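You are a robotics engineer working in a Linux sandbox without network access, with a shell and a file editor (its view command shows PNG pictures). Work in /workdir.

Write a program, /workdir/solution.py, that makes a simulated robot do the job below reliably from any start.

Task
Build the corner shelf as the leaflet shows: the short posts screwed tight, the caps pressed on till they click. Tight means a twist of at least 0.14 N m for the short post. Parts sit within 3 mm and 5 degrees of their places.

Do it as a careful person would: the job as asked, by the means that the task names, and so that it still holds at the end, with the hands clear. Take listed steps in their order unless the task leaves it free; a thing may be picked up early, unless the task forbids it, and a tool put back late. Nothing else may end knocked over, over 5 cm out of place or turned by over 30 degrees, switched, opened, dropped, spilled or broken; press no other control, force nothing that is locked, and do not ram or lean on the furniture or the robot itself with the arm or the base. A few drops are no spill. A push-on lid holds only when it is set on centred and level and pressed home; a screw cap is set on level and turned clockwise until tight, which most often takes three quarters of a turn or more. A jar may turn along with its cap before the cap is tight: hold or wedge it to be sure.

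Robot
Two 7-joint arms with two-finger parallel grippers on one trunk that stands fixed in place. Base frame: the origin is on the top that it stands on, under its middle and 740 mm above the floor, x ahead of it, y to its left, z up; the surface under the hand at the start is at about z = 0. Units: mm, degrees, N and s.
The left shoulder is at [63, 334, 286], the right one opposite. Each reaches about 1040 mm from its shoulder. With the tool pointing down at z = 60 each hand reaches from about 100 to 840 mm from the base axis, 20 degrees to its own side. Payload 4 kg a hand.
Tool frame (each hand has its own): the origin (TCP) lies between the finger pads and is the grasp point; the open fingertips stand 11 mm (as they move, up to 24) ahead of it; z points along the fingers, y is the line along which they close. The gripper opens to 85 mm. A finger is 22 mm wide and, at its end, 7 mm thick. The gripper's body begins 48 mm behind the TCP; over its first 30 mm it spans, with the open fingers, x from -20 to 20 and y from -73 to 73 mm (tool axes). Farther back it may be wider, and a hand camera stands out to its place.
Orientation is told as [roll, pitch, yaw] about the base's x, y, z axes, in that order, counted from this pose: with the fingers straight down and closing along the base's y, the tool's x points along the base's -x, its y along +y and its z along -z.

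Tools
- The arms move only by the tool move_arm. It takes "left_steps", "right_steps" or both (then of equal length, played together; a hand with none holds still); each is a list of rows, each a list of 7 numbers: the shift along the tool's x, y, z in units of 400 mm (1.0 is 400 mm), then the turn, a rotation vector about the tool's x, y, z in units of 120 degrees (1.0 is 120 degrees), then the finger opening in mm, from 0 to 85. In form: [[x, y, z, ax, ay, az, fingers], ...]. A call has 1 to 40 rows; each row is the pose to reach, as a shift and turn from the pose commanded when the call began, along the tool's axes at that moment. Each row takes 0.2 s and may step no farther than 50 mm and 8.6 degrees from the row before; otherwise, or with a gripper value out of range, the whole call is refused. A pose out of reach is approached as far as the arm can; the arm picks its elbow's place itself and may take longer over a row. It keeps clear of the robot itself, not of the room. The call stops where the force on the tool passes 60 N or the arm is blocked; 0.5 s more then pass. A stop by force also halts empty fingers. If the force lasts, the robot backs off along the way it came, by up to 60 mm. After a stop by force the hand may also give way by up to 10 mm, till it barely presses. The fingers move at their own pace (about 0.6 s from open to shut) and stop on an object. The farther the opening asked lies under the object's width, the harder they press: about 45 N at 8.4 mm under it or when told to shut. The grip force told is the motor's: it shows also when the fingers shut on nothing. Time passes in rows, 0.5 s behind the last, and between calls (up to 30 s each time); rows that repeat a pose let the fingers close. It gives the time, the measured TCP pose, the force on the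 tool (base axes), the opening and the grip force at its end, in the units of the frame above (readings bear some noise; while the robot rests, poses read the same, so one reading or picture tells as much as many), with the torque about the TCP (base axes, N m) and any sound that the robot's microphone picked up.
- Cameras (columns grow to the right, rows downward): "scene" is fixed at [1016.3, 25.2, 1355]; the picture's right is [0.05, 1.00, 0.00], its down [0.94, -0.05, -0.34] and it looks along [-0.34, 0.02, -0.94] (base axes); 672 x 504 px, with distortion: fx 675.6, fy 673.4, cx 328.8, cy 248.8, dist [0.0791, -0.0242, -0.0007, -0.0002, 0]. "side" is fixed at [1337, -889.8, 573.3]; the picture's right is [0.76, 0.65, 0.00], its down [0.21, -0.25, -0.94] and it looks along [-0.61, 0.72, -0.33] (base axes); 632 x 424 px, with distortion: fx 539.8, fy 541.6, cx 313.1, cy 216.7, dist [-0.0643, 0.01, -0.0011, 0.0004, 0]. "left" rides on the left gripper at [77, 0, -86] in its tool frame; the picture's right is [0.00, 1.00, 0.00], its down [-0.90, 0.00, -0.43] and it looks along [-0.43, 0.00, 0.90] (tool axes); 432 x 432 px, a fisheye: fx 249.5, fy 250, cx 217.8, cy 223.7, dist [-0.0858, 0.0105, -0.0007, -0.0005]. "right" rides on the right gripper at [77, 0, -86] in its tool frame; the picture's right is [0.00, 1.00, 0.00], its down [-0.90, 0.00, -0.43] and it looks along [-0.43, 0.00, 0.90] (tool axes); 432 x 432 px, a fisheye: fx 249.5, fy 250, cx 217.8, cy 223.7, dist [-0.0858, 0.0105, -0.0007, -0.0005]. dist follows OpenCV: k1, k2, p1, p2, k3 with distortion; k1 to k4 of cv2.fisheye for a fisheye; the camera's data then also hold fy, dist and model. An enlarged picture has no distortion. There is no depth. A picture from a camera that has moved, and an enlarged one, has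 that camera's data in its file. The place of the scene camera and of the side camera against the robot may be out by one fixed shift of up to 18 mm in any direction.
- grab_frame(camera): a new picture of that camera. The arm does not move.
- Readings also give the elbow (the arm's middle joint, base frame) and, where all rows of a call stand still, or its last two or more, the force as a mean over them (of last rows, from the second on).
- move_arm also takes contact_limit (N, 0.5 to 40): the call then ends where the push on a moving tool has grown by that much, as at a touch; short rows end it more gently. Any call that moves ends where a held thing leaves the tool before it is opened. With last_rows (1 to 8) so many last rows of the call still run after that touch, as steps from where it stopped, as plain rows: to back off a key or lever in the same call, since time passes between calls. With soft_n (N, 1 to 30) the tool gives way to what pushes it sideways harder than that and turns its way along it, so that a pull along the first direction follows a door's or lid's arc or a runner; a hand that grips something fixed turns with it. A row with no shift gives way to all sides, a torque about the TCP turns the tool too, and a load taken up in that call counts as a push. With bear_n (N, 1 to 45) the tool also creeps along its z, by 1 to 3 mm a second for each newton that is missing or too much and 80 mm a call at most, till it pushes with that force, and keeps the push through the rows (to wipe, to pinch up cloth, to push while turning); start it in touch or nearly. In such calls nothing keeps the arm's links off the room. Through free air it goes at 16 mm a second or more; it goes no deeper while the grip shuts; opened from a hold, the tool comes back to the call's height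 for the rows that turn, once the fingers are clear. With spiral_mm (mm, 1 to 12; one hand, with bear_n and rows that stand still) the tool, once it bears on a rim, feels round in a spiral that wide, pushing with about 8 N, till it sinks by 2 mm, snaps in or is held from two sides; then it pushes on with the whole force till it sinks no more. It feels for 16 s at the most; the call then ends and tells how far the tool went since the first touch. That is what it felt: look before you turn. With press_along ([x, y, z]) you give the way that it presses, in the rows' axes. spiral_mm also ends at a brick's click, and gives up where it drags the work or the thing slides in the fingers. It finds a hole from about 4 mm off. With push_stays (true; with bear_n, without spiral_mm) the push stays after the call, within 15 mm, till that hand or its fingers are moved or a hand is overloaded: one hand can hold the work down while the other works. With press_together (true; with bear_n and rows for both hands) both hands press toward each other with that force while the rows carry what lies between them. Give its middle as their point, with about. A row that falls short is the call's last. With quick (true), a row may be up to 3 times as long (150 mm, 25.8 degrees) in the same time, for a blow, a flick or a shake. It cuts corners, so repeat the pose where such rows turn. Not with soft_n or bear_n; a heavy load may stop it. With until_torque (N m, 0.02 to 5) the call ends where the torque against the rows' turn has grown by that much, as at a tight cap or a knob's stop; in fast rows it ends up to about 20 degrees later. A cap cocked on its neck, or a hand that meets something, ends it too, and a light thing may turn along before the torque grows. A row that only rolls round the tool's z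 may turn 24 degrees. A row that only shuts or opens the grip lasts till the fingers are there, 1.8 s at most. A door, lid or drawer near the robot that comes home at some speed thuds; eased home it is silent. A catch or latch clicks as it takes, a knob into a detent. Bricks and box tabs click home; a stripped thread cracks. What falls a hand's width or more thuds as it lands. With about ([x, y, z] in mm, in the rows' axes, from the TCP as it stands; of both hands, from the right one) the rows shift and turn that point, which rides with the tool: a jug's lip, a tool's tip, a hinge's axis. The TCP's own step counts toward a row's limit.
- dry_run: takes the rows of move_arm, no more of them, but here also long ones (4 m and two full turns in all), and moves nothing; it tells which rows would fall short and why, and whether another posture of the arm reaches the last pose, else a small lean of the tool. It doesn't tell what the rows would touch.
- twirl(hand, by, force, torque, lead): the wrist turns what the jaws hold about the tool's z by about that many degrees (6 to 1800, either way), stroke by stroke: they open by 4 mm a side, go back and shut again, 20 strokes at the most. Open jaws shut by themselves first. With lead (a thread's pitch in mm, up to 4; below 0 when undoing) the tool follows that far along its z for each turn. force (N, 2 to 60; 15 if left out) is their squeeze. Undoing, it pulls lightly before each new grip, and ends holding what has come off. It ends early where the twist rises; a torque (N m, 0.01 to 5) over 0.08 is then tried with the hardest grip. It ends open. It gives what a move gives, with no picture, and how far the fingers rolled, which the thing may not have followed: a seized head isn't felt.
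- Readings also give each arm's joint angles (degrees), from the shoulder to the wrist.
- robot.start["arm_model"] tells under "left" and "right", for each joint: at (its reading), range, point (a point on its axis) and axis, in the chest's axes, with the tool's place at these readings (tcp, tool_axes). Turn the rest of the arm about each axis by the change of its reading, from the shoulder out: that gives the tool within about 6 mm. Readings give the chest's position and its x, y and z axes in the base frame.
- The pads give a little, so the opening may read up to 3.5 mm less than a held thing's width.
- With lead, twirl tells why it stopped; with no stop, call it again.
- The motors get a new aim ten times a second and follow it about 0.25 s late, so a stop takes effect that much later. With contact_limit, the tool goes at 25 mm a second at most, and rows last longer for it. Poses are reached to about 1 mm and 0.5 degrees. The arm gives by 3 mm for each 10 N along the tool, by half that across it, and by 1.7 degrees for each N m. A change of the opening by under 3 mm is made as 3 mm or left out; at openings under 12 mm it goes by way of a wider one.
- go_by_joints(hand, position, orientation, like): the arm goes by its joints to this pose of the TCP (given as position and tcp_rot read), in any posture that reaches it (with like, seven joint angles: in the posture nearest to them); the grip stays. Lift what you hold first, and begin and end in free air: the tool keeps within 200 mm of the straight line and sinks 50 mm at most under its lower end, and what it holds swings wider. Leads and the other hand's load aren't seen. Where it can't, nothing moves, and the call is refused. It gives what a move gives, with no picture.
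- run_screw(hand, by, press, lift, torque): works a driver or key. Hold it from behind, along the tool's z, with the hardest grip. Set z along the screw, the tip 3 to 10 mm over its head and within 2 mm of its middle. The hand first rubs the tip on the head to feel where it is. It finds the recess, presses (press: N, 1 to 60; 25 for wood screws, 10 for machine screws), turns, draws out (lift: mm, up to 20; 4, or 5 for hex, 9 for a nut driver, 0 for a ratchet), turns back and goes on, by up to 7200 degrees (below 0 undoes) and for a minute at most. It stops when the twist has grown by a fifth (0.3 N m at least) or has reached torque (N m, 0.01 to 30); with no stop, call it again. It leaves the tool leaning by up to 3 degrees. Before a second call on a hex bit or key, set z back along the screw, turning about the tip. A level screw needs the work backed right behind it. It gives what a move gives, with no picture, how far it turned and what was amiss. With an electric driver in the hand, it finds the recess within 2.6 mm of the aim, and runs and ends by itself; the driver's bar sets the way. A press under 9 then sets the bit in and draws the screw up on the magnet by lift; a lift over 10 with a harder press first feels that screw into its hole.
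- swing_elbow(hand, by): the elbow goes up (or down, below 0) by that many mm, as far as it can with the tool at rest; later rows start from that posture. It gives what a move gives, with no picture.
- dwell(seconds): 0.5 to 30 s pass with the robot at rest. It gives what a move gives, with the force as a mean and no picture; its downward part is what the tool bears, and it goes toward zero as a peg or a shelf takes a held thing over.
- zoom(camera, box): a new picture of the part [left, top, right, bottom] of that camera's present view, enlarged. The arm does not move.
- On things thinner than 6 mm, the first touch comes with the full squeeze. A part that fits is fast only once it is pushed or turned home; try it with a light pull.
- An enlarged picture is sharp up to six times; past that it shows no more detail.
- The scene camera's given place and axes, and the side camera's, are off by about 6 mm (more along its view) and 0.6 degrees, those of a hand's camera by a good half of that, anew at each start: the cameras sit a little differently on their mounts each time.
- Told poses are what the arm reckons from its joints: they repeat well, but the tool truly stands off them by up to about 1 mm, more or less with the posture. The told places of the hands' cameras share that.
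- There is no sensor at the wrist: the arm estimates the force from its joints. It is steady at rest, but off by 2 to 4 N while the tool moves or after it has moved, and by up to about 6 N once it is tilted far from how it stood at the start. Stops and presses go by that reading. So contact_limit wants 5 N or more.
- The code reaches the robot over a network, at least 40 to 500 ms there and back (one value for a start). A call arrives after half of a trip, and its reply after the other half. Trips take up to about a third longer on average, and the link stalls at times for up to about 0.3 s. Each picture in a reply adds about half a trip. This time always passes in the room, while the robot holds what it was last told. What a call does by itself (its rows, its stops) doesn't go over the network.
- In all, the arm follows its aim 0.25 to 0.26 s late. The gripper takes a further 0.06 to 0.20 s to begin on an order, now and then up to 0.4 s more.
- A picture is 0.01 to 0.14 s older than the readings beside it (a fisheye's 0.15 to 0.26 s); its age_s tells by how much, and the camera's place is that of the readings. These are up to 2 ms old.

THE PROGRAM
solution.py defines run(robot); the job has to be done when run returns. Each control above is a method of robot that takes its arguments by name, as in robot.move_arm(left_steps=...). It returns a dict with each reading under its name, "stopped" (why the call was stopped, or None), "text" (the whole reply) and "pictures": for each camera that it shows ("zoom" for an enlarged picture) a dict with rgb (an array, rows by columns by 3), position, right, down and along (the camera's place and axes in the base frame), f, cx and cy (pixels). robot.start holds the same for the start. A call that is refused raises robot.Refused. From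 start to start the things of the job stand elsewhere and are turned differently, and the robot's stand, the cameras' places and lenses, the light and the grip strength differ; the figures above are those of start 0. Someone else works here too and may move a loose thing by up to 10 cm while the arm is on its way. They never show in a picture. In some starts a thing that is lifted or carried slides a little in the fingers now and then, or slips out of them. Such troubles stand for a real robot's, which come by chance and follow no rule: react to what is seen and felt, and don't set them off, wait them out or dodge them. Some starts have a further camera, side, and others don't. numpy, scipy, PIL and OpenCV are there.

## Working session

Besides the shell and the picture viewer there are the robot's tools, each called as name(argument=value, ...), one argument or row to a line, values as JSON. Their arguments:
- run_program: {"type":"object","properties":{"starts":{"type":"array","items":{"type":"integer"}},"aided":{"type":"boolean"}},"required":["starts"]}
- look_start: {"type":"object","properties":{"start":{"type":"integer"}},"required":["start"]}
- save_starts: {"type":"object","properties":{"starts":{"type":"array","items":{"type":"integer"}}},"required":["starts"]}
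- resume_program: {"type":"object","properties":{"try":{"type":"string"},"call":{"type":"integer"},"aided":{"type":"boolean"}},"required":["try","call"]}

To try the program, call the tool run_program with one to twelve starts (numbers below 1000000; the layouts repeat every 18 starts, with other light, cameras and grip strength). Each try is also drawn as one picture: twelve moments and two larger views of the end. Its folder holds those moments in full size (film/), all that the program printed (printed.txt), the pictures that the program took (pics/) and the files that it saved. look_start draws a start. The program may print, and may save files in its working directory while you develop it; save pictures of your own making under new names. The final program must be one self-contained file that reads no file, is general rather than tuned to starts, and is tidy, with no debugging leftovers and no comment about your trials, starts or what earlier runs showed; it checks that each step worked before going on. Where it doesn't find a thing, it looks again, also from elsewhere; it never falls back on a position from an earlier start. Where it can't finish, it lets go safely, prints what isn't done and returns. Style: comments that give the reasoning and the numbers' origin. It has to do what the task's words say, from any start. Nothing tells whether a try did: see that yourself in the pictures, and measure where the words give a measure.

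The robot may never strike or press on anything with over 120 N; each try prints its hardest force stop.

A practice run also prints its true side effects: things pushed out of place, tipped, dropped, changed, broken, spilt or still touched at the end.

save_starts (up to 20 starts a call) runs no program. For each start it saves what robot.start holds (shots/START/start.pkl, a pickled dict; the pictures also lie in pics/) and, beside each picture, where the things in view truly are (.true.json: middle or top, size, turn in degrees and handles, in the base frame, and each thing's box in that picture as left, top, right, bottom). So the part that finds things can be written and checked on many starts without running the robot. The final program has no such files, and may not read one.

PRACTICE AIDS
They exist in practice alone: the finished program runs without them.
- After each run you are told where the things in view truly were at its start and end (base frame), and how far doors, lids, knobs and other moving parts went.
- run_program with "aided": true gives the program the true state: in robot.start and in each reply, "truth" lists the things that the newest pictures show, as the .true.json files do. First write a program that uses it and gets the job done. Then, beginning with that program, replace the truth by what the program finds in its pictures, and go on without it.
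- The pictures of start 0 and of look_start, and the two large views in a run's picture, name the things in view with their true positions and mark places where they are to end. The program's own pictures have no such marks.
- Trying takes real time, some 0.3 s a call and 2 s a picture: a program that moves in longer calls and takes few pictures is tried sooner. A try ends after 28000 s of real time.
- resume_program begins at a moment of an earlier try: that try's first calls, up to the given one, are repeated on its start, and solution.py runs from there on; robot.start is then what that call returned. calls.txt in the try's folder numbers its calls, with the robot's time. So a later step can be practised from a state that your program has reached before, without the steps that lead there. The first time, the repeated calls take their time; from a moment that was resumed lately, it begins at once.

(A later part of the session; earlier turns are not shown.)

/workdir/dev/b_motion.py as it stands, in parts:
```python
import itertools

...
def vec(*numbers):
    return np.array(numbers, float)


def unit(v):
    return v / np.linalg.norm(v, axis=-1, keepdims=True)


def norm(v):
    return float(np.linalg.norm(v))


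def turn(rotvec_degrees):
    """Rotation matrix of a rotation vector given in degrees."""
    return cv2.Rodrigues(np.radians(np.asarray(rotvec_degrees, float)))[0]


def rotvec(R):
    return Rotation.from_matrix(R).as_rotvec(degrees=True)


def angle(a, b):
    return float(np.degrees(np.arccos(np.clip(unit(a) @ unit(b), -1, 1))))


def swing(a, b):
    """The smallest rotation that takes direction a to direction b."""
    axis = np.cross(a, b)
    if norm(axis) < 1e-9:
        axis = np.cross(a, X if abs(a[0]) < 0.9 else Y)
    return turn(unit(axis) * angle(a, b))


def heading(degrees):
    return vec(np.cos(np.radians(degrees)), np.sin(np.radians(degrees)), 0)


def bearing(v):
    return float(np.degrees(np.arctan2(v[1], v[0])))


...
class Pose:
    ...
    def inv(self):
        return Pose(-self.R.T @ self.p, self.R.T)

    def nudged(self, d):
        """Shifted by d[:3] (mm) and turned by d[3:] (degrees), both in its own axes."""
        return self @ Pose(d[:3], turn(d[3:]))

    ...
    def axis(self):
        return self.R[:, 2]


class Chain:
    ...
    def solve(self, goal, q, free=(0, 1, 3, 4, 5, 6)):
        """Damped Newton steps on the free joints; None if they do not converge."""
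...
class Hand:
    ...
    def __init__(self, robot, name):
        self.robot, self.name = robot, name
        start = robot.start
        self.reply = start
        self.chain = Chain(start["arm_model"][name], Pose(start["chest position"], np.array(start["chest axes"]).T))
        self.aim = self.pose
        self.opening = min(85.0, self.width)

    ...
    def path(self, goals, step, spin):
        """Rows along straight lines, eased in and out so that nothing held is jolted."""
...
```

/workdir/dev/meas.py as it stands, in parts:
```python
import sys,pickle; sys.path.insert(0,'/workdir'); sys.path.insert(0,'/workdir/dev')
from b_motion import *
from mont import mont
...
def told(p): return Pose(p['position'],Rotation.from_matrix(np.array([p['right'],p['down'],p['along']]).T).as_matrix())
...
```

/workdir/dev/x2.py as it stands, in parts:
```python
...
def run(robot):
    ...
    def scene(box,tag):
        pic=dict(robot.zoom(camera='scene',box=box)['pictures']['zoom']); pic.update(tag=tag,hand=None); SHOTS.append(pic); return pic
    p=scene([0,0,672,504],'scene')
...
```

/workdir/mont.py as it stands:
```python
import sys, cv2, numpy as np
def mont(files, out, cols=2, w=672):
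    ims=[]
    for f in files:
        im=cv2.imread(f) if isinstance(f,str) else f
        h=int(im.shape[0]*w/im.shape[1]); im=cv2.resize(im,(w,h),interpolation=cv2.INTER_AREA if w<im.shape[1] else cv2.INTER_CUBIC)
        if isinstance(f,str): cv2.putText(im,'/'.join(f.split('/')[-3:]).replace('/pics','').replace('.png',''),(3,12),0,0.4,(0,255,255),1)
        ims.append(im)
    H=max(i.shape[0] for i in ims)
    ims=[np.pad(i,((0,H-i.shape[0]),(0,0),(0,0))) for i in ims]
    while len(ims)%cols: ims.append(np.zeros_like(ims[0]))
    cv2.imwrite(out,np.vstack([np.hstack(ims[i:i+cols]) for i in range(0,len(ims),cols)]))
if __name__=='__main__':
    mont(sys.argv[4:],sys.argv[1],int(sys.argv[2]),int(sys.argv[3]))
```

View /tmp/a.png

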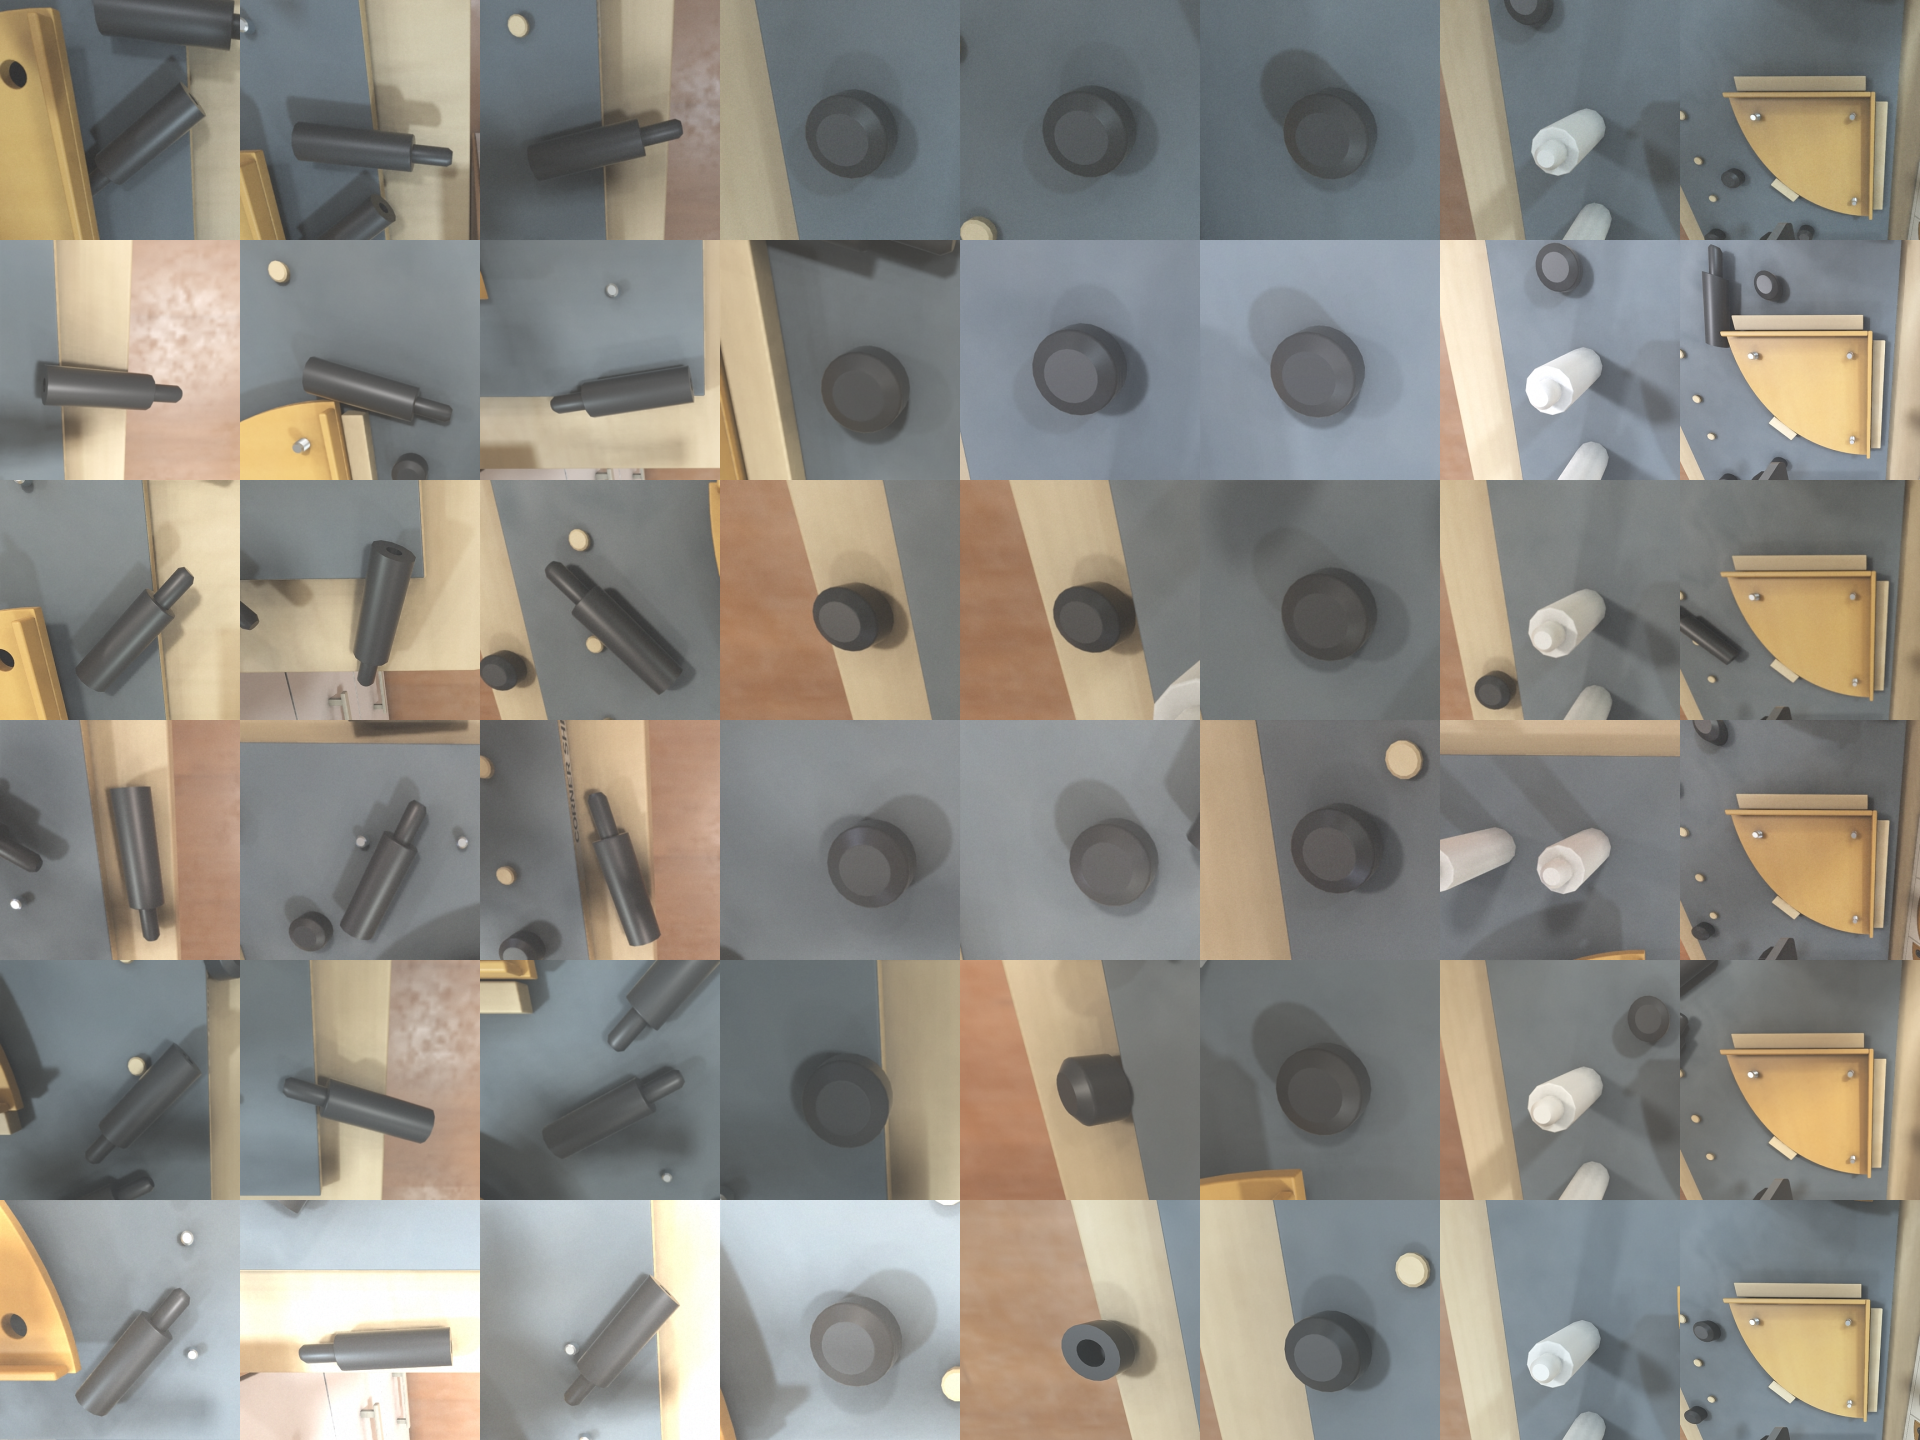

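```bash
cd /workdir; cat > dev/c_shapes.py <<'E'


# ---------------------------------------------------------------------------------------------
# Shapes. Sizes (mm) are measured on the kit's parts with the hand cameras.
# ---------------------------------------------------------------------------------------------

TIER_RADIUS, PLATE, LIP_TOP, LIP_THICK, LIP_LONG = 170.0, 9.0, 25.0, 5.0, 167.0
SEATS = np.array([[26.0, 26.0, PLATE], [141.0, 26.0, PLATE], [26.0, 141.0, PLATE]])   # holes or studs
HOLE_RADIUS, STUD_HEIGHT = 6.7, 12.0
BOARD_TOP, TABLE_TOP = -8.0, -23.0     # heights from the bottom tier's underside: it has feet
BOARD = np.array([[-30.0, -315.0], [290.0, 485.0]])     # the kit board, from the same corner


def ring(radius, z, count=24, centre=(0, 0), span=None):
    a = np.radians(np.linspace(0, span or 360, count, endpoint=span is not None))
    return np.c_[centre[0] + radius * np.cos(a), centre[1] + radius * np.sin(a), np.full(count, z)]


def lathe(profile, centre=(0, 0)):
    return np.vstack([ring(radius, z, centre=centre) for z, radius in profile])


def corners(low, high):
    return np.array(list(itertools.product(*zip(low, high))), float)


def extruded(plan, z, bottom, top):
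    """Signed distance to a prism, from the signed distance to its ground plan."""
    upright = np.maximum(bottom - z, z - top)
    return np.hypot(np.maximum(plan, 0), np.maximum(upright, 0)) + np.minimum(np.maximum(plan, upright), 0)


def to_box(points, low, high):
    out = np.maximum(np.subtract(low, points), points - high)
    return np.linalg.norm(np.maximum(out, 0), axis=1) + np.minimum(out.max(axis=1), 0)


def to_cylinder(points, radius, bottom, top, centre=(0, 0)):
    return extruded(np.hypot(*(points[:, :2] - centre).T) - radius, points[:, 2], bottom, top)


def box_skin(low, high, spacing):
    """Points on the faces of a box."""
    ticks = [np.linspace(a, b, int(np.ceil((b - a) / spacing)) + 1) for a, b in zip(low, high)]
    grid = np.stack(np.meshgrid(*ticks), -1).reshape(-1, 3)
    return grid[to_box(grid, low, high) > -1e-6]


class Round:
    """A turned part: origin in the middle of its foot, z along its axis."""

    def __init__(self, name, tone, *profiles, faces=()):
        self.name, self.tone, self.profiles, self.faces = name, tone, profiles, faces
        self.pieces = [lathe(profile) for profile in profiles]
        self.radius = max(radius for _, radius in profiles[0])
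        self.body, self.height = profiles[0][-1][0], profiles[-1][-1][0]
        self.middle = Z * self.height / 2
        self.size = float(np.hypot(self.height / 2, self.radius))
        self.skin = np.vstack([ring(np.interp(z, *np.array(profile).T), z, 12) for profile in profiles
                               for z in np.linspace(profile[0][0], profile[-1][0], 2 + int((profile[-1][0] - profile[0][0]) / 6))])

    def distance(self, points):
        return np.min([to_cylinder(points, max(r for _, r in profile), profile[0][0], profile[-1][0])
                       for profile in self.profiles], axis=0)

    def edges(self, eye, project):
        found = [(*outline(self.pieces, project, 1.5), self.tone)]
        for z, radius, facing, tone in self.faces:
            if unit(eye - Z * z)[2] * facing > 0.3:
                found.append((*outline([ring(radius, z)], project, 1.5), tone))
        return found


class Tier:
    """A quarter disc with a lip on both straight sides: origin under its square corner."""
    lips = [((0, 0, PLATE), (LIP_LONG, LIP_THICK, LIP_TOP)), ((0, 0, PLATE), (LIP_THICK, LIP_LONG, LIP_TOP))]
    middle, size, height = vec(72, 72, PLATE), 122.0, LIP_TOP

    def __init__(self, name, studded):
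        self.name, self.studded = name, studded
        plate = [np.vstack([ring(TIER_RADIUS, z, 40, span=90), Z * z]) for z in (0, PLATE)]
        self.pieces = [np.vstack(plate)] + [corners(*lip) for lip in self.lips]
        grid = box_skin((0, 0, 0), (TIER_RADIUS, TIER_RADIUS, PLATE), 12)
        self.skin = np.vstack(plate + [grid[np.hypot(*grid.T[:2]) < TIER_RADIUS]] + [box_skin(*lip, 12) for lip in self.lips])

    def distance(self, points):
        x, y, z = points.T
        plan = np.maximum(np.hypot(np.maximum(x, 0), np.maximum(y, 0)) - TIER_RADIUS, -np.minimum(x, y))
        found = [extruded(plan, z, 0, PLATE)] + [to_box(points, *lip) for lip in self.lips]
        if self.studded:
            found += [to_cylinder(points, 4, 0, PLATE + STUD_HEIGHT, seat[:2]) for seat in SEATS]
        return np.min(found, axis=0)

    def edges(self, eye, project):
        found = [(*outline(self.pieces, project, 5), "wood")]
        for seat in SEATS:
            if self.studded:
                stud = lathe([(PLATE, 4), (PLATE + STUD_HEIGHT - 2, 4), (PLATE + STUD_HEIGHT, 2.8)], seat)
                points, normals = outline([stud], project, 1.2)
                found.append((points, -normals, "wood"))
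                continue
            # What one sees through a hole is bounded by its upper and its lower rim in turn.
            rims = [ring(HOLE_RADIUS, z, centre=seat) for z in (0, PLATE)]
            for rim, other in (rims, rims[::-1]):
                points, normals = outline([rim], project, 1.2)
                seen = within(project(other[hull(project(other))]), project(points))
                found.append((points[seen], -normals[seen], "wood"))
        return found


BOTTOM, HOLED = Tier("bottom tier", True), Tier("holed tier", False)
SHORT = Round("short post", "dark", [(0, 11.8), (70, 11.8)], [(70, 6), (91.5, 6), (95, 3.5)])
LONG = Round("long post", "pale", [(0, 11.8), (95, 11.8)], [(95, 6), (109.5, 6), (113, 3.5)])
# A cap's flat top shows brighter than the cone round it, its socket darker than its underside.
CAP = Round("cap", "dark", [(0, 13), (13, 13), (18, 8)], faces=[(18, 8, 1, "bright"), (0, 6.3, -1, "shade")])


class Part:
    def __init__(self, kind, pose):
        self.kind, self.pose, self.built = kind, pose, False

    @property
    def middle(self):
        return self.pose(self.kind.middle)

    @property
    def tilt(self):
        return angle(self.pose.axis, Z)


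def fingertip(opening):
    """How far the tips stand ahead of the TCP: 11 mm when open, then on an arc of 57.5 mm."""
    return float(np.sqrt(57.5 ** 2 - (opening / 2 - 5.7) ** 2) - 33)


def gripper_boxes(opening):
    """Boxes that enclose the hand in its tool frame, each with a fitting spacing of test points."""
    half, tip = opening / 2, fingertip(opening)
    finger = [((-11, half, tip - 38), (11, half + 7, tip), 3.5),            # pad
              ((-8, half, tip - 38), (8, half + 14, tip - 6), 4),           # its carrier
              ((-15, half, tip - 56), (15, half + 34, tip - 32), 7),        # joint behind it
              ((-20, 8, -60), (20, half + 16, tip - 46), 8),                # inner link
              ((-15, half + 10, -64), (15, half + 46, tip - 50), 9),        # outer link
              ((-15, 30, -92), (15, 70, -58), 10)]                          # knuckle
    mirrored = [((lo[0], -hi[1], lo[2]), (hi[0], -lo[1], hi[2]), step) for lo, hi, step in finger]
    return finger + mirrored + [((-20, -38, -85), (20, 38, -50), 10),       # palm
                                ((-60, -42, -150), (42, 42, -80), 15),      # body with its plug
                                ((42, -22, -125), (100, 22, -76), 12),      # camera
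                                ((-48, -48, -355), (48, 48, -150), 24),     # wrist
                                ((48, -48, -185), (85, 48, -150), 18)]      # the wrist's own housing


@functools.lru_cache(maxsize=None)
def gripper_skin(opening):
    return np.vstack([box_skin(*box) for box in gripper_boxes(opening)])
E
cat > dev/d_vision.py <<'E'


# ---------------------------------------------------------------------------------------------
# Vision: the outlines of the known shapes are fitted to the edges in enlarged pictures.
# ---------------------------------------------------------------------------------------------

def hull(pixels):
    return cv2.convexHull(pixels.astype(np.float32), returnPoints=False).ravel()


def within(polygon, pixels):
    side = unit(np.roll(polygon, -1, 0) - polygon)
    off = pixels[:, None] - polygon
    return (side[:, 0] * off[..., 1] - side[:, 1] * off[..., 0] > 0).all(axis=1)


def outline(pieces, project, spacing):
    """Points on the silhouette of convex pieces, and their outward normals in the picture."""
    rims = [piece[hull(project(piece))] for piece in pieces]
    points, normals = [], []
    for rim in rims:
        loop = np.vstack([rim, rim[:1]])
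        way = np.r_[0, np.cumsum(np.linalg.norm(np.diff(loop, axis=0), axis=1))]
        at = np.arange(spacing / 2, way[-1], spacing)
        k = np.searchsorted(way, at) - 1
        spots = loop[k] + (loop[k + 1] - loop[k]) * ((at - way[k]) / (way[k + 1] - way[k]))[:, None]
        outward = unit(np.diff(project(loop), axis=0))[k] @ [[0, -1], [1, 0]]
        free = np.ones(len(at), bool)
        for other in rims:
            if other is not rim:
                free &= ~within(project(other), project(spots) + 2 * outward)
        points.append(spots[free])
        normals.append(outward[free])
    return np.vstack(points), np.vstack(normals)


def camera_pose(picture):
    axes = np.array([picture["right"], picture["down"], picture["along"]]).T
    return Pose(picture["position"], Rotation.from_matrix(axes).as_matrix())


class Camera:
    """A camera's place on whatever carries it; `error` is found by calibration."""

    def __init__(self, name, picture, told):
        self.name, self.told, self.error = name, told, np.zeros(6)
        self.lens = {key: value for key, value in picture.items() if key != "rgb"}
        self.size = np.array(picture["rgb"].shape[1::-1])

    @property
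    def mount(self):
        return self.told.nudged(self.error)

    def box(self, carrier, points):
        """The part of the camera's own (distorted) picture that holds the points."""
        lens = self.lens
        matrix = np.array([[lens["f"], 0, lens["cx"]], [0, lens.get("fy", lens["f"]), lens["cy"]], [0, 0, 1]])
        seen = (carrier @ self.mount).inv()(points)
        seen[:, 2] = np.maximum(seen[:, 2], 0.5 * np.hypot(*seen.T[:2]))
        model = cv2.fisheye if lens.get("model") == "fisheye" else cv2
        dist = np.array(lens.get("dist", np.zeros(4)), float)
        pixels = model.projectPoints(seen[None], np.zeros(3), np.zeros(3), matrix, dist)[0].reshape(-1, 2)
        # Past six times an enlarged picture gains nothing.
        half = np.clip(np.ptp(pixels, axis=0), self.size / 6, self.size) / 2
        middle = np.clip((pixels.min(0) + pixels.max(0)) / 2, half, self.size - half)
        return [int(round(v)) for v in (*(middle - half), *(middle + half))]


class View:
    """An enlarged (pinhole) picture as lightness and warmth, both logarithms, so that
    differences do not depend on the exposure or the colour cast."""

    def __init__(self, picture, camera, carrier, opening=None):
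        self.camera, self.carrier = camera, carrier
        self.f, self.centre = picture["f"], vec(picture["cx"], picture["cy"])
        rgb = cv2.GaussianBlur(picture["rgb"].astype(np.float32), (0, 0), 1.0) + 5
        warmth = cv2.GaussianBlur(np.log(rgb[..., 0] / rgb[..., 2]), (0, 0), 0.8)
        self.image = np.dstack([np.log(rgb.mean(axis=2)), warmth, np.ones_like(warmth)])
        if opening is not None:
            for low, high, _ in gripper_boxes(opening)[:13]:
                self.hide(carrier(corners(np.subtract(low, 1.5), np.add(high, 1.5))))

    @property
    def pose(self):
        return self.carrier @ self.camera.mount

    def pixels(self, seen):
        return seen[..., :2] / np.maximum(seen[..., 2:], 5) * self.f + self.centre

    def project(self, points):
        return self.pixels(self.pose.inv()(points))

    def hide(self, points):
        """Marks what a convex thing covers as unknown (third channel)."""
        pixels = self.project(points)
        known = self.image[..., 2].copy()
        cv2.fillConvexPoly(known, pixels[hull(pixels)].astype(np.int32), 0)
        self.image[..., 2] = known

    def sample(self, pixels):
        return cv2.remap(self.image, pixels.astype(np.float32), None, cv2.INTER_LINEAR, borderValue=0)


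def contrast(tone, lighter, warmer):
    """How well a step from inside to outside suits the edge of a thing of this tone.
    A shadow's edge changes the lightness but hardly the warmth, so warmth counts double."""
    return {"dark": lambda: lighter + 2 * np.abs(warmer),
            "pale": lambda: np.maximum(-lighter, 0) + 2 * np.abs(warmer),
            "wood": lambda: -1.5 * warmer,
            "bright": lambda: -2 * lighter,
            "shade": lambda: lighter}[tone]()


def match_edges(kind, pose, view, reach):
    """Looks up to `reach` mm to both sides of the expected outline. Gives, for each point of it
    that is in sight, the way to the edge (mm), the edge's strength (0 to 1) and how that way
    changes with the part's pose and with the camera's."""
    relative = view.pose.inv() @ pose
    scale = view.f / relative(kind.middle)[2]                      # pixels for each mm
    pace = max(0.7, reach * scale / 30)
    gap = max(2, int(round(max(0.4, reach / 8) * scale / pace)))
    count = int(np.ceil(reach * scale / pace)) + 1
    ticks = np.arange(-count - gap, count + gap + 1) * pace
    found = []
    for points, normals, tone in kind.edges(relative.inv().p, lambda p: view.pixels(relative(p))):
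        if not len(points):
            continue
        seen = relative(points)
        line = view.sample(view.pixels(seen)[:, None] + ticks[:, None] * normals[:, None])
        step = line[:, 2 * gap:] - line[:, :-2 * gap]
        known = np.minimum(line[:, 2 * gap:, 2], line[:, :-2 * gap, 2]) > 0.999
        strength = contrast(tone, step[..., 0], step[..., 1])
        before, here, after = strength[:, :-2], strength[:, 1:-1], strength[:, 2:]
        way = ticks[gap + 1:-gap - 1] + pace * 0.5 * (before - after) / np.minimum(before - 2 * here + after, -1e-6)
        way = way * seen[:, 2:] / view.f
        peak = (here >= before) & (here > after) & known[:, :-2] & known[:, 2:]
        # Grain gives steps of about 0.05, a clear edge 0.3 or more.
        quality = np.where(peak, np.tanh(np.maximum(here - 0.05, 0) / 0.25), 0)
        best = np.arange(len(points)), (quality * np.exp(-np.minimum(way / reach, 5) ** 2)).argmax(axis=1)
        push = np.c_[normals, -(normals * seen[:, :2]).sum(axis=1) / seen[:, 2]]
        own = push @ relative.R
        rows = np.c_[np.where(quality[best] > 0, way[best], 0), quality[best],
                     own, np.radians(np.cross(points - kind.middle, own)), -push, -np.radians(np.cross(seen, push))]
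        found.append(rows[known[:, count]])
    rows = np.vstack(found)
    return rows[:, 0], rows[:, 1], rows[:, 2:8], rows[:, 8:]


def shifted(kind, pose, change):
    """A pose changed in its own axes, the turn taken about the part's middle."""
    return pose @ Pose(kind.middle).nudged(change) @ Pose(-kind.middle)


def support(kind, pose, views):
    """The share of the visible outline that lies on an edge (to 0.5 mm or a pixel)."""
    shares = []
    for view in views:
        slack = max(0.5, norm(view.pose.p - pose.p) / view.f)
        way, quality = match_edges(kind, pose, view, 2 * slack)[:2]
        shares.append(quality * np.exp(-0.5 * (way / slack) ** 2))
    shares = np.concatenate(shares)
    return float(shares.sum() / max(len(shares), 30))


def fit(kind, pose, views, doubt=(20, 20, 20, 30, 30, 30), reaches=(6, 6, 4, 4, 2.5, 1.5, 1, 1), camera=None):
    """Robust Gauss-Newton fit of a pose. `doubt` is how far it may stray, in mm and degrees
    along its own axes. With `camera`, that camera's mounting error is solved for as well."""
    stiffness = 1 / np.r_[doubt, (4, 4, 4, 0.5, 0.5, 0.5)] ** 2
    strayed = np.r_[np.zeros(6), camera.error if camera else np.zeros(6)]
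    size = 12 if camera else 6
    for reach in reaches:
        way, quality, by_pose, by_camera = (np.concatenate(column) for column in
                                            zip(*(match_edges(kind, pose, view, reach) for view in views)))
        J, change = np.c_[by_pose, by_camera][:, :size], np.zeros(size)
        for slack in (reach / 2, reach / 3, reach / 4):
            weight = quality / (1 + ((way - J @ change) / slack) ** 2) ** 2 / max(reach, 1)
            change = np.linalg.solve(J.T @ (J * weight[:, None]) + np.diag(stiffness[:size]),
                                     J.T @ (weight * way) - (stiffness * strayed)[:size])
        pose = shifted(kind, pose, change[:6])
        strayed[:size] += change
        if camera:
            camera.error = strayed[6:].copy()
    return pose
E
sed -i 's/^import itertools/import functools\nimport itertools/' dev/b_motion.py
cat > dev/off.py <<'E'
import sys,pickle,time; sys.path.insert(0,'/workdir')
from mont import mont
for f in ('b_motion','c_shapes','d_vision'): exec(compile(open(f'/workdir/dev/{f}.py').read(),f,'exec'))
np.set_printoptions(precision=2,suppress=True,linewidth=170)
NOM=Pose((77,0,-86.3),np.array([[0,1,0],[-.9031,0,-.4294],[-.4294,0,.9031]]).T); NOM.R=Rotation.from_matrix(NOM.R).as_matrix()
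def load(s,run='005'):
    S=pickle.load(open(f'/workdir/runs/{run}_start{s}/shots.pkl','rb')); st=pickle.load(open(f'/workdir/shots/{s}/start.pkl','rb'))
    cams={h:Camera(h,st['pictures'][h],NOM) for h in('left','right')}; cams[None]=Camera('scene',st['pictures']['scene'],camera_pose(st['pictures']['scene']))
    for p in S:
        p['v']=View(p,cams[p['hand']],Pose(p['tp'],camera_pose(p).R@NOM.R.T),p['width']) if p['hand'] else View(p,cams[None],Pose())
    return S,cams
def draw(p,items,rgb=None):
    v=p['v'] if isinstance(p,dict) else p; im=(p['rgb'] if rgb is None else rgb)[:,:,::-1].copy(); im[v.image[...,2]<0.5,2]//=2
    for kind,pose in items:
        rel=v.pose.inv()@pose
        for P,N,t in kind.edges(rel.inv().p,lambda q:v.pixels(rel(q))):
            for u in v.pixels(rel(P)): cv2.circle(im,tuple(int(a) for a in np.clip(u*16,-1e6,1e6)),14,(0,0,255),-1,cv2.LINE_AA,4)
    return im
def at(kind,mid,axis=Z):
    R=swing(Z,unit(np.array(axis,float))); return Pose(np.array(mid)-R@kind.middle,R)
E
cat > /tmp/t.py <<'E'
exec(open('/workdir/dev/off.py').read())
ims=[]
for s in (0,2,3,5,9,15):
    S,cams=load(s); T=S[0]['truth']; b=np.array([t['centre'] for t in T if t['name'].startswith('studded')][0]); B=Pose((b[0]-85,b[1]-85,23))
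    for h in ('right','left'):
        V=[p for p in S if p['hand']==h and p['tag']=='base']; t=time.time()
        P=fit(BOTTOM,B+vec(3,-3,0),[p['v'] for p in V],(20,20,20,.2,.2,5),(10,8,6,4,3,2,1.5,1,1),cams[h])
        print(s,h,cams[h].error,P.p-B.p,rotvec(P.R),[round(support(BOTTOM,P,[p['v']]),2) for p in V],round(time.time()-t,1))
        if s==15 and h=='right': ims+=[draw(p,[(BOTTOM,P)]) for p in V]
        for p,q in zip(*[iter([p for p in S if p['hand']==h and p['tag']=='holed tier'])]*2):
            c=p['truth']['centre']; B2=Pose((c[0]-85,c[1]-85,40)); P=fit(HOLED,B2,[p['v'],q['v']]); print('      holed',P.p-B2.p,rotvec(P.R),round(support(HOLED,P,[p['v'],q['v']]),2))
            if s==15 and h=='right': ims+=[draw(x,[(HOLED,P)]) for x in (p,q)]
mont(ims,'/tmp/a.png',4,432)
E
python3 /tmp/t.py
```

```text
0 right [-2.54  0.53 -0.7   0.09  0.28 -0.38] [-0.29  0.16  0.93] [ 0.07 -0.12 -0.04] [0.59, 0.71, 0.68, 0.69, 0.6, 0.63] 0.1
      holed [-0.04 -0.11  3.57] [-0.29  1.11 -0.1 ] 0.75
0 left [-1.6   1.31  0.61 -0.11  0.24  0.06] [-0.25 -0.07  0.96] [ 0.1  -0.09  0.06] [0.6, 0.72, 0.68, 0.68, 0.62, 0.63] 0.1
      holed [-0.31 -0.57  2.67] [0.   1.13 0.07] 0.79
2 right [-1.5   0.1  -7.79  0.38  0.12  0.09] [ 0.23 -0.25 -0.13] [ 0.04 -0.14  0.12] [0.56, 0.74, 0.67, 0.68, 0.54, 0.65] 0.1
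      holed [ 0.29 -0.62  0.38] [-0.12  0.16  0.18] 0.69
2 left [ 2.94  0.72 -1.75 -0.3  -0.02  0.18] [-1.03  0.44  1.47] [ 0.04 -0.15 -0.26] [0.56, 0.77, 0.69, 0.75, 0.59, 0.66] 0.1
      holed [-1.03 -0.64  1.2 ] [ 0.19 -0.73  0.14] 0.76
3 right [-0.78  1.92 -0.98  0.07  0.02  0.1 ] [ 0.48  0.03 -0.38] [ 0.07 -0.09  0.41] [0.5, 0.81, 0.62, 0.78, 0.6, 0.64] 0.1
      holed [ 0.95 -0.42  1.1 ] [0.3  0.7  0.09] 0.77
3 left [-0.44 -0.87  4.78 -0.13  0.06  0.17] [ 0.06 -0.46  0.77] [ 0.03 -0.12  0.02] [0.56, 0.73, 0.65, 0.71, 0.59, 0.69] 0.1
      holed [ 0.21 -0.71  1.1 ] [0.04 0.26 0.  ] 0.72
5 right [-5.22 -0.16 -4.67  0.1   0.24 -0.24] [ 0.53 -0.58 -1.86] [ 0.03 -0.12 -0.1 ] [0.57, 0.71, 0.66, 0.73, 0.55, 0.6] 0.1
      holed [ 0.09 -0.87 -0.99] [ 0.1   0.23 -0.05] 0.72
5 left [-1.93  2.64 -1.33  0.01  0.35 -0.26] [-0.5  -0.23  0.75] [ 0.07 -0.11  0.01] [0.59, 0.74, 0.67, 0.71, 0.62, 0.7] 0.1
      holed [-0.25 -0.48  2.86] [ 0.03  1.35 -0.09] 0.79
9 right [-2.24 -0.99 -5.03  0.04  0.41 -0.04] [-0.29 -0.1  -0.65] [ 0.   -0.14  0.06] [0.63, 0.74, 0.66, 0.65, 0.57, 0.64] 0.1
      holed [-0.06 -0.34  2.48] [-0.17  1.62 -0.1 ] 0.72
9 left [-0.6   2.87  2.12  0.05  0.15  0.26] [-0.13 -0.38  0.91] [ 0.07 -0.09  0.13] [0.58, 0.7, 0.66, 0.67, 0.61, 0.66] 0.1
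      holed [ 0.07 -0.79  3.13] [0.03 1.58 0.09] 0.76
15 right [-2.75 -1.46 -2.02 -0.11  0.28  0.1 ] [-0.32 -0.17  0.68] [-0.   -0.06 -0.04] [0.38, 0.57, 0.54, 0.51, 0.35, 0.5] 0.1
      holed [-0.31 -0.33  0.52] [-0.22 -0.31  0.23] 0.55
15 left [ 1.75 -3.72 -7.55  0.04  0.47 -0.31] [-0.    0.07  0.75] [ 0.07 -0.14 -0.06] [0.61, 0.81, 0.69, 0.75, 0.61, 0.67] 0.1
      holed [ 0.12 -0.39  1.06] [0.22 0.28 0.06] 0.78
```

View /tmp/a.png

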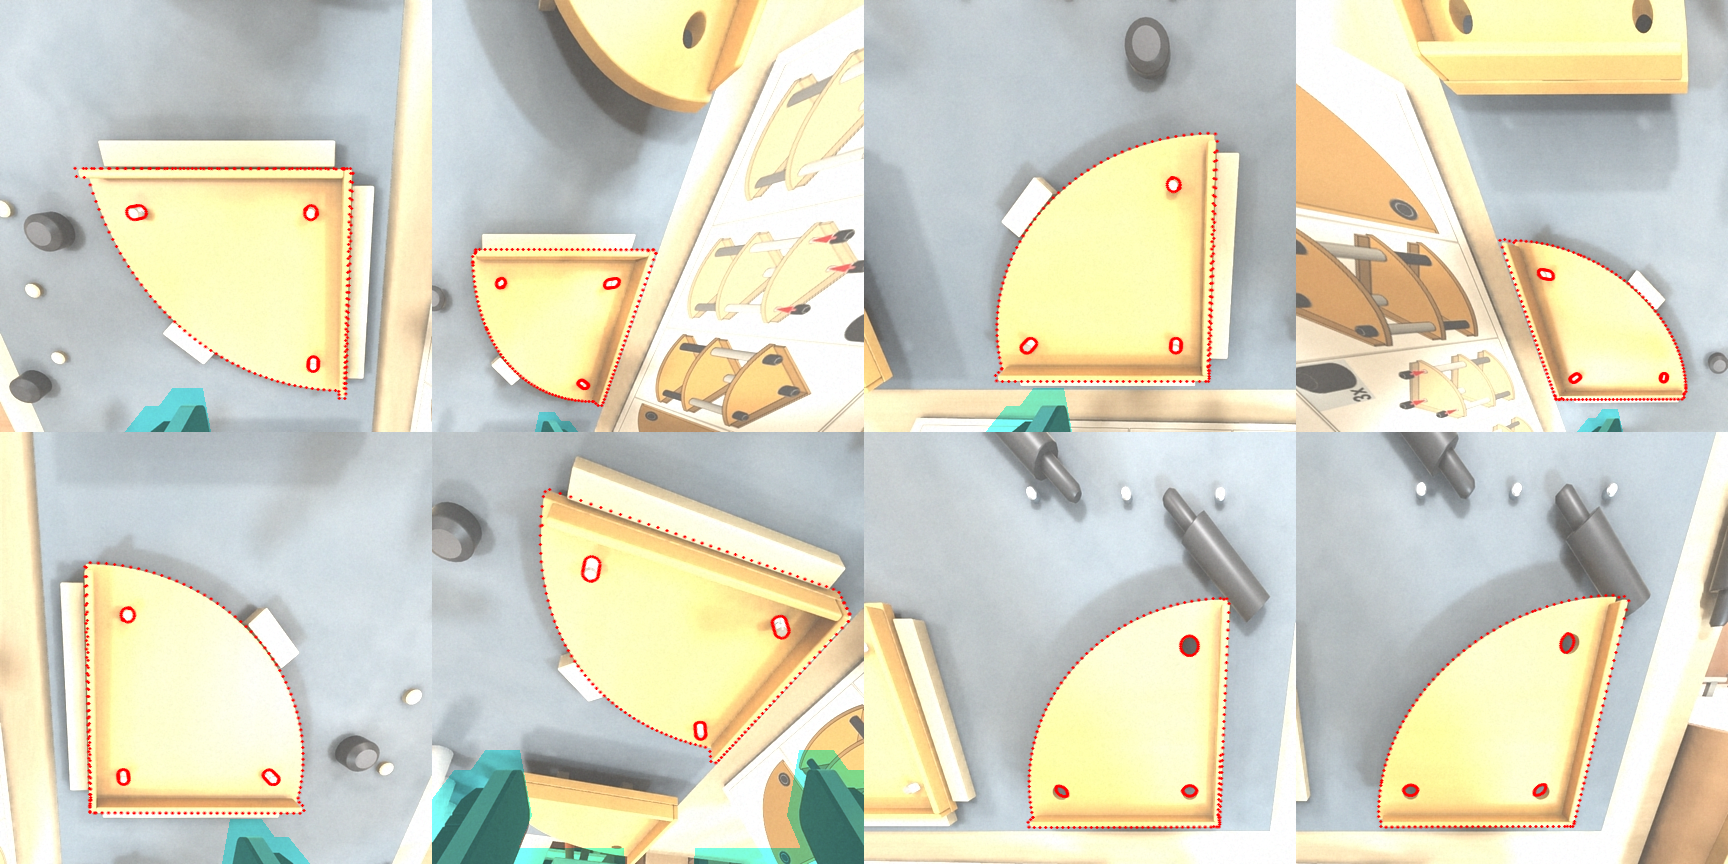

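```bash
cd /workdir; cat > /tmp/t.py <<'E'
exec(open('/workdir/dev/off.py').read())
DATA=[]
for s in (0,2,3,5,9,15):
    S,cams=load(s); T=S[0]['truth']; b=np.array([t['centre'] for t in T if t['name'].startswith('studded')][0]); DATA.append((s,S,cams,Pose((b[0]-85,b[1]-85,23))))
def sharp(kind,P,V):
    w,q=(np.concatenate(c) for c in list(zip(*[match_edges(kind,P,v,1.2) for v in V]))[:2]); return (q*np.exp(-.5*(w/.35)**2)).sum()/q.sum()
def tier(d):
    global PLATE,SEATS,HOLE_RADIUS,STUD_HEIGHT
    PLATE=d['t']; SEATS=np.array([[d['h0'],d['h0'],PLATE],[d['h1'],d['h0'],PLATE],[d['h0'],d['h1'],PLATE]]); HOLE_RADIUS=d['hr']; STUD_HEIGHT=d['sh']
    Tier.lips=[((d['in'],d['in'],PLATE),(d['ll'],d['lw'],d['top'])),((d['in'],d['in'],PLATE),(d['lw'],d['ll'],d['top']))]
    B,H=Tier('b',True),Tier('h',False); sc=[]
    for s,S,cams,B0 in DATA:
        for h in('left','right'):
            V=[p['v'] for p in S if p['hand']==h and p['tag']=='base']
            P=fit(B,B0,V,(20,20,.5,.1,.1,5),(8,4,2,1,1) if not cams[h].error.any() else (2,1,1),cams[h]); sc.append(sharp(B,P,V))
            W=[p for p in S if p['hand']==h and p['tag']=='holed tier']; c=W[0]['truth']['centre']; V=[p['v'] for p in W]
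            P=fit(H,Pose((c[0]-85,c[1]-85,40)),V,(20,20,20,.1,.1,5),(3,2,1,1)); sc.append(sharp(H,P,V))
    return np.mean(sc)
def climb(f,d,steps):
    best=f(d)
    for st in steps:
        for k in d:
            for sg in(1,-1):
                mv=False
                while True:
                    e=dict(d); e[k]=round(e[k]+sg*st,2); v=f(e)
                    if v>best+1e-4: d,best,mv=e,v,True
                    else: break
                if mv: break
        print(round(best,3),d,flush=True)
    return d
d=climb(tier,dict(t=9,h0=26,h1=141,hr=6.7,sh=12,ll=167,lw=5,top=25,**{'in':0}),(.5,.25)); tier(d)
items={'short post':[],'post cap':[],'long post':[]}
for s,S,cams,B0 in DATA:
    for name,kind in(('short post',SHORT),('post cap',CAP),('long post',LONG)):
        W=[p for p in S if p['tag']==name]
        for p,q in zip(W[::2],W[1::2]):
            V=[p['v'],q['v']]; c=p['truth']['centre']
            ax=[heading(a) for a in range(0,360,15)] if kind is SHORT else [Z] if kind is LONG else [Z,-Z]+[heading(a)+Z for a in range(0,360,60)]
            R=[fit(kind,at(kind,c,a),V) for a in ax]; sc=[support(kind,P,V) for P in R]; P=R[np.argmax(sc)]
            other=max([x for x,Q in zip(sc,R) if angle(Q.axis,P.axis)>10]+[0])
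            print(s,name,P(kind.middle)-c,round(angle(P.axis,Z),1),p['truth']['tilt'],round(bearing(P.axis)),round(max(sc),2),round(other,2)); items[name].append((P,V,p))
def rnd(mk,name):
    def f(d):
        k=mk(d); return np.mean([sharp(k,fit(k,P,V,reaches=(2,1,1)),V) for P,V,p in items[name]])
    return f
climb(rnd(lambda d:Round('s','dark',[(0,d['r']),(d['b'],d['r'])],[(d['b'],d['s']),(95-d['c'],d['s']),(95,d['t'])]),'short post'),dict(r=11.8,b=70,s=6,c=3.5,t=3.5),(.5,.2,.1))
climb(rnd(lambda d:Round('s','pale',[(0,d['r']),(d['b'],d['r'])],[(d['b'],6),(109.5,6),(113,3.5)]),'long post'),dict(r=11.8,b=95),(.5,.2,.1))
climb(rnd(lambda d:Round('c','dark',[(0,13),(d['b'],13),(18,d['t'])],faces=[(18,d['t'],1,'bright'),(0,d['h'],-1,'shade')]),'post cap'),dict(b=13,t=8,h=6.3),(.5,.2,.1))
E
python3 /tmp/t.py
```

```text
0.578 {'t': 10.5, 'h0': 25.5, 'h1': 140.5, 'hr': 6.7, 'sh': 11.0, 'll': 169.5, 'lw': 4.5, 'top': 25.5, 'in': -0.5}
0.617 {'t': 11.0, 'h0': 25.0, 'h1': 140.75, 'hr': 6.7, 'sh': 10.75, 'll': 169.75, 'lw': 4.5, 'top': 25.75, 'in': -0.75}
0 short post [-0.23  1.54  4.34] 89.5 90 127 0.34 0.18
0 short post [-0.31 -0.1   1.83] 89.0 90 -96 0.6 0.17
0 short post [-0.38  0.32  1.77] 91.5 90 13 0.45 0.19
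0 post cap [-0.7   0.01  2.32] 1.3 0 135 0.6 0.5
0 post cap [-0.71  0.06  2.45] 0.6 0 149 0.62 0.53
0 post cap [ 0.03 -0.41  3.13] 0.3 0 -31 0.62 0.51
0 long post [-0.65 -0.34  2.47] 0.0 0 159 0.9 0
0 long post [-0.57 -0.39  2.11] 0.1 0 111 0.9 0
0 long post [-0.6  -0.31  1.48] 0.1 0 103 0.88 0
2 short post [-1.84 -0.8  -3.4 ] 101.0 108 -6 0.51 0.33
2 short post [-0.79 -0.21  1.46] 89.3 90 -106 0.41 0.21
2 short post [0.19 0.2  1.45] 89.0 90 -172 0.57 0.22
2 post cap [-0.16 -0.35  2.6 ] 0.6 0 -37 0.52 0.43
2 post cap [-1.02 -0.08  2.64] 0.1 0 169 0.69 0.56
2 post cap [-0.79 -0.2   3.21] 0.3 0 60 0.67 0.55
2 long post [-0.87 -0.33  2.08] 0.1 0 39 0.88 0
2 long post [-0.67 -0.61  2.24] 0.1 0 58 0.87 0
2 long post [-0.55 -0.48  1.43] 0.1 0 55 0.88 0
3 short post [-0.29  0.17  1.63] 91.2 91 -47 0.6 0.24
3 short post [0.34 0.98 2.68] 107.1 107 -112 0.59 0.3
3 short post [-0.7  -0.46  2.55] 88.7 90 -47 0.44 0.18
3 post cap [-0.03 -0.25  2.62] 0.7 0 -168 0.78 0.55
3 post cap [ 0.18 -0.38  2.68] 1.5 0 -162 0.71 0.52
3 post cap [ 0.24 -0.51  2.95] 0.3 0 126 0.61 0.52
3 long post [ 0.1  -0.74  1.49] 0.3 0 101 0.82 0
3 long post [ 0.06 -1.09  2.06] 0.2 0 117 0.84 0
3 long post [ 0.23 -1.05  2.18] 0.2 0 119 0.84 0
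5 short post [0.5  0.04 1.96] 89.5 90 -87 0.66 0.25
5 short post [ 0.27 -1.19  2.54] 90.1 90 -31 0.53 0.2
5 short post [ 0.6  -1.07  0.8 ] 90.0 90 105 0.66 0.26
5 post cap [ 0.66 -0.6   2.36] 0.2 0 40 0.66 0.46
5 post cap [ 0.57 -1.79  3.17] 0.4 0 -27 0.61 0.49
5 post cap [-0.38 -0.4   2.94] 0.5 0 172 0.52 0.43
5 long post [-0.14 -0.79  1.61] 0.2 0 -54 0.86 0
5 long post [-0.16 -0.57  1.49] 0.2 0 -55 0.86 0
5 long post [ 0.06 -0.57  1.74] 0.2 0 -59 0.88 0
9 short post [ 0.17 -0.37  1.54] 89.6 90 -138 0.36 0.11
9 short post [-0.22 -0.49  0.58] 79.3 79 162 0.69 0.28
9 short post [-0.55  0.25  2.12] 89.8 90 26 0.28 0.13
9 post cap [-0.31 -0.12  2.35] 0.5 0 27 0.61 0.42
9 post cap [-0.96 -0.16  2.67] 35.9 41 -3 0.52 0.47
9 post cap [-0.08 -0.48  2.49] 0.7 0 -6 0.58 0.47
9 long post [-0.38 -0.31  1.97] 0.1 0 153 0.9 0
9 long post [-0.27 -0.21  1.53] 0.1 0 167 0.89 0
9 long post [-0.29 -0.26  1.26] 0.1 0 -177 0.87 0
15 short post [-0.73 -0.43  2.02] 89.8 90 46 0.55 0.2
15 short post [-0.14  0.72  2.26] 88.3 90 -178 0.6 0.39
15 short post [-0.14 -0.18  1.94] 89.3 90 -135 0.45 0.18
15 post cap [-0.25 -0.52  1.85] 0.2 0 -7 0.76 0.54
15 post cap [-0.64  0.38  2.55] 179.8 180 84 0.8 0.52
15 post cap [-0.36 -0.27  2.59] 0.3 0 -139 0.68 0.52
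15 long post [ 0.13 -0.45  2.37] 0.1 0 -104 0.89 0
15 long post [-0.03 -0.46  2.46] 0.2 0 -111 0.9 0
15 long post [-0.16 -0.54  2.39] 0.1 0 -105 0.89 0
0.817 {'r': 11.3, 'b': 69.5, 's': 5.5, 'c': 2.5, 't': 3.5}
0.835 {'r': 11.3, 'b': 69.7, 's': 5.7, 'c': 2.9, 't': 3.5}
0.841 {'r': 11.4, 'b': 69.7, 's': 5.7, 'c': 2.7, 't': 3.5}
0.89 {'r': 11.8, 'b': 95}
0.92 {'r': 12.0, 'b': 94.0}
0.947 {'r': 11.9, 'b': 94.0}
0.894 {'b': 13.5, 't': 8, 'h': 6.3}
0.895 {'b': 13.3, 't': 8, 'h': 6.3}
0.895 {'b': 13.4, 't': 8, 'h': 6.3}
```

```bash
cd /workdir; cat > /tmp/t.py <<'E'
exec(open('/workdir/dev/off.py').read())
ims=[]
def resid(kind,P,p):
    v=p['v']; rel=v.pose.inv()@P; im=p['rgb'][:,:,::-1].copy(); im=cv2.resize(im,None,fx=1.5,fy=1.5)
    v.image[...,2]=1
    E=kind.edges(rel.inv().p,lambda q:v.pixels(rel(q))); uv=v.pixels(rel(np.vstack([e[0] for e in E]))); N=np.vstack([e[1] for e in E])
    ok=(uv>=0).all(1)&(uv<=431).all(1); w,q=match_edges(kind,P,v,1.5)[:2]
    if ok.sum()==len(w):
      for u,n,a,b in zip(uv[ok],N[ok],w,q):
        if b>.3: cv2.line(im,tuple(int(x) for x in u*1.5*16),tuple(int(x) for x in (u*1.5+n*a*25)*16),(0,0,255) if a>0 else (255,0,0),1,cv2.LINE_AA,4)
    return im
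s=3
S,cams=load(s); T=S[0]['truth']; b=np.array([t['centre'] for t in T if t['name'].startswith('studded')][0]); B=Pose((b[0]-85,b[1]-85,23))
h='left'
V=[p for p in S if p['hand']==h and p['tag']=='base']
P=fit(BOTTOM,B,[p['v'] for p in V],(20,20,20,.2,.2,5),(10,8,6,4,3,2,1.5,1,1),cams[h])
ims+=[resid(BOTTOM,P,V[i]) for i in (0,2,4,5)]
W=[p for p in S if p['hand']==h and p['tag']=='holed tier']; c=W[0]['truth']['centre']; P=fit(HOLED,Pose((c[0]-85,c[1]-85,40)),[p['v'] for p in W],(20,20,20,.1,.1,5)); ims+=[resid(HOLED,P,p) for p in W]
mont(ims,'/tmp/a.png',3,648)
E
python3 /tmp/t.py
```

```text
(no output)
```

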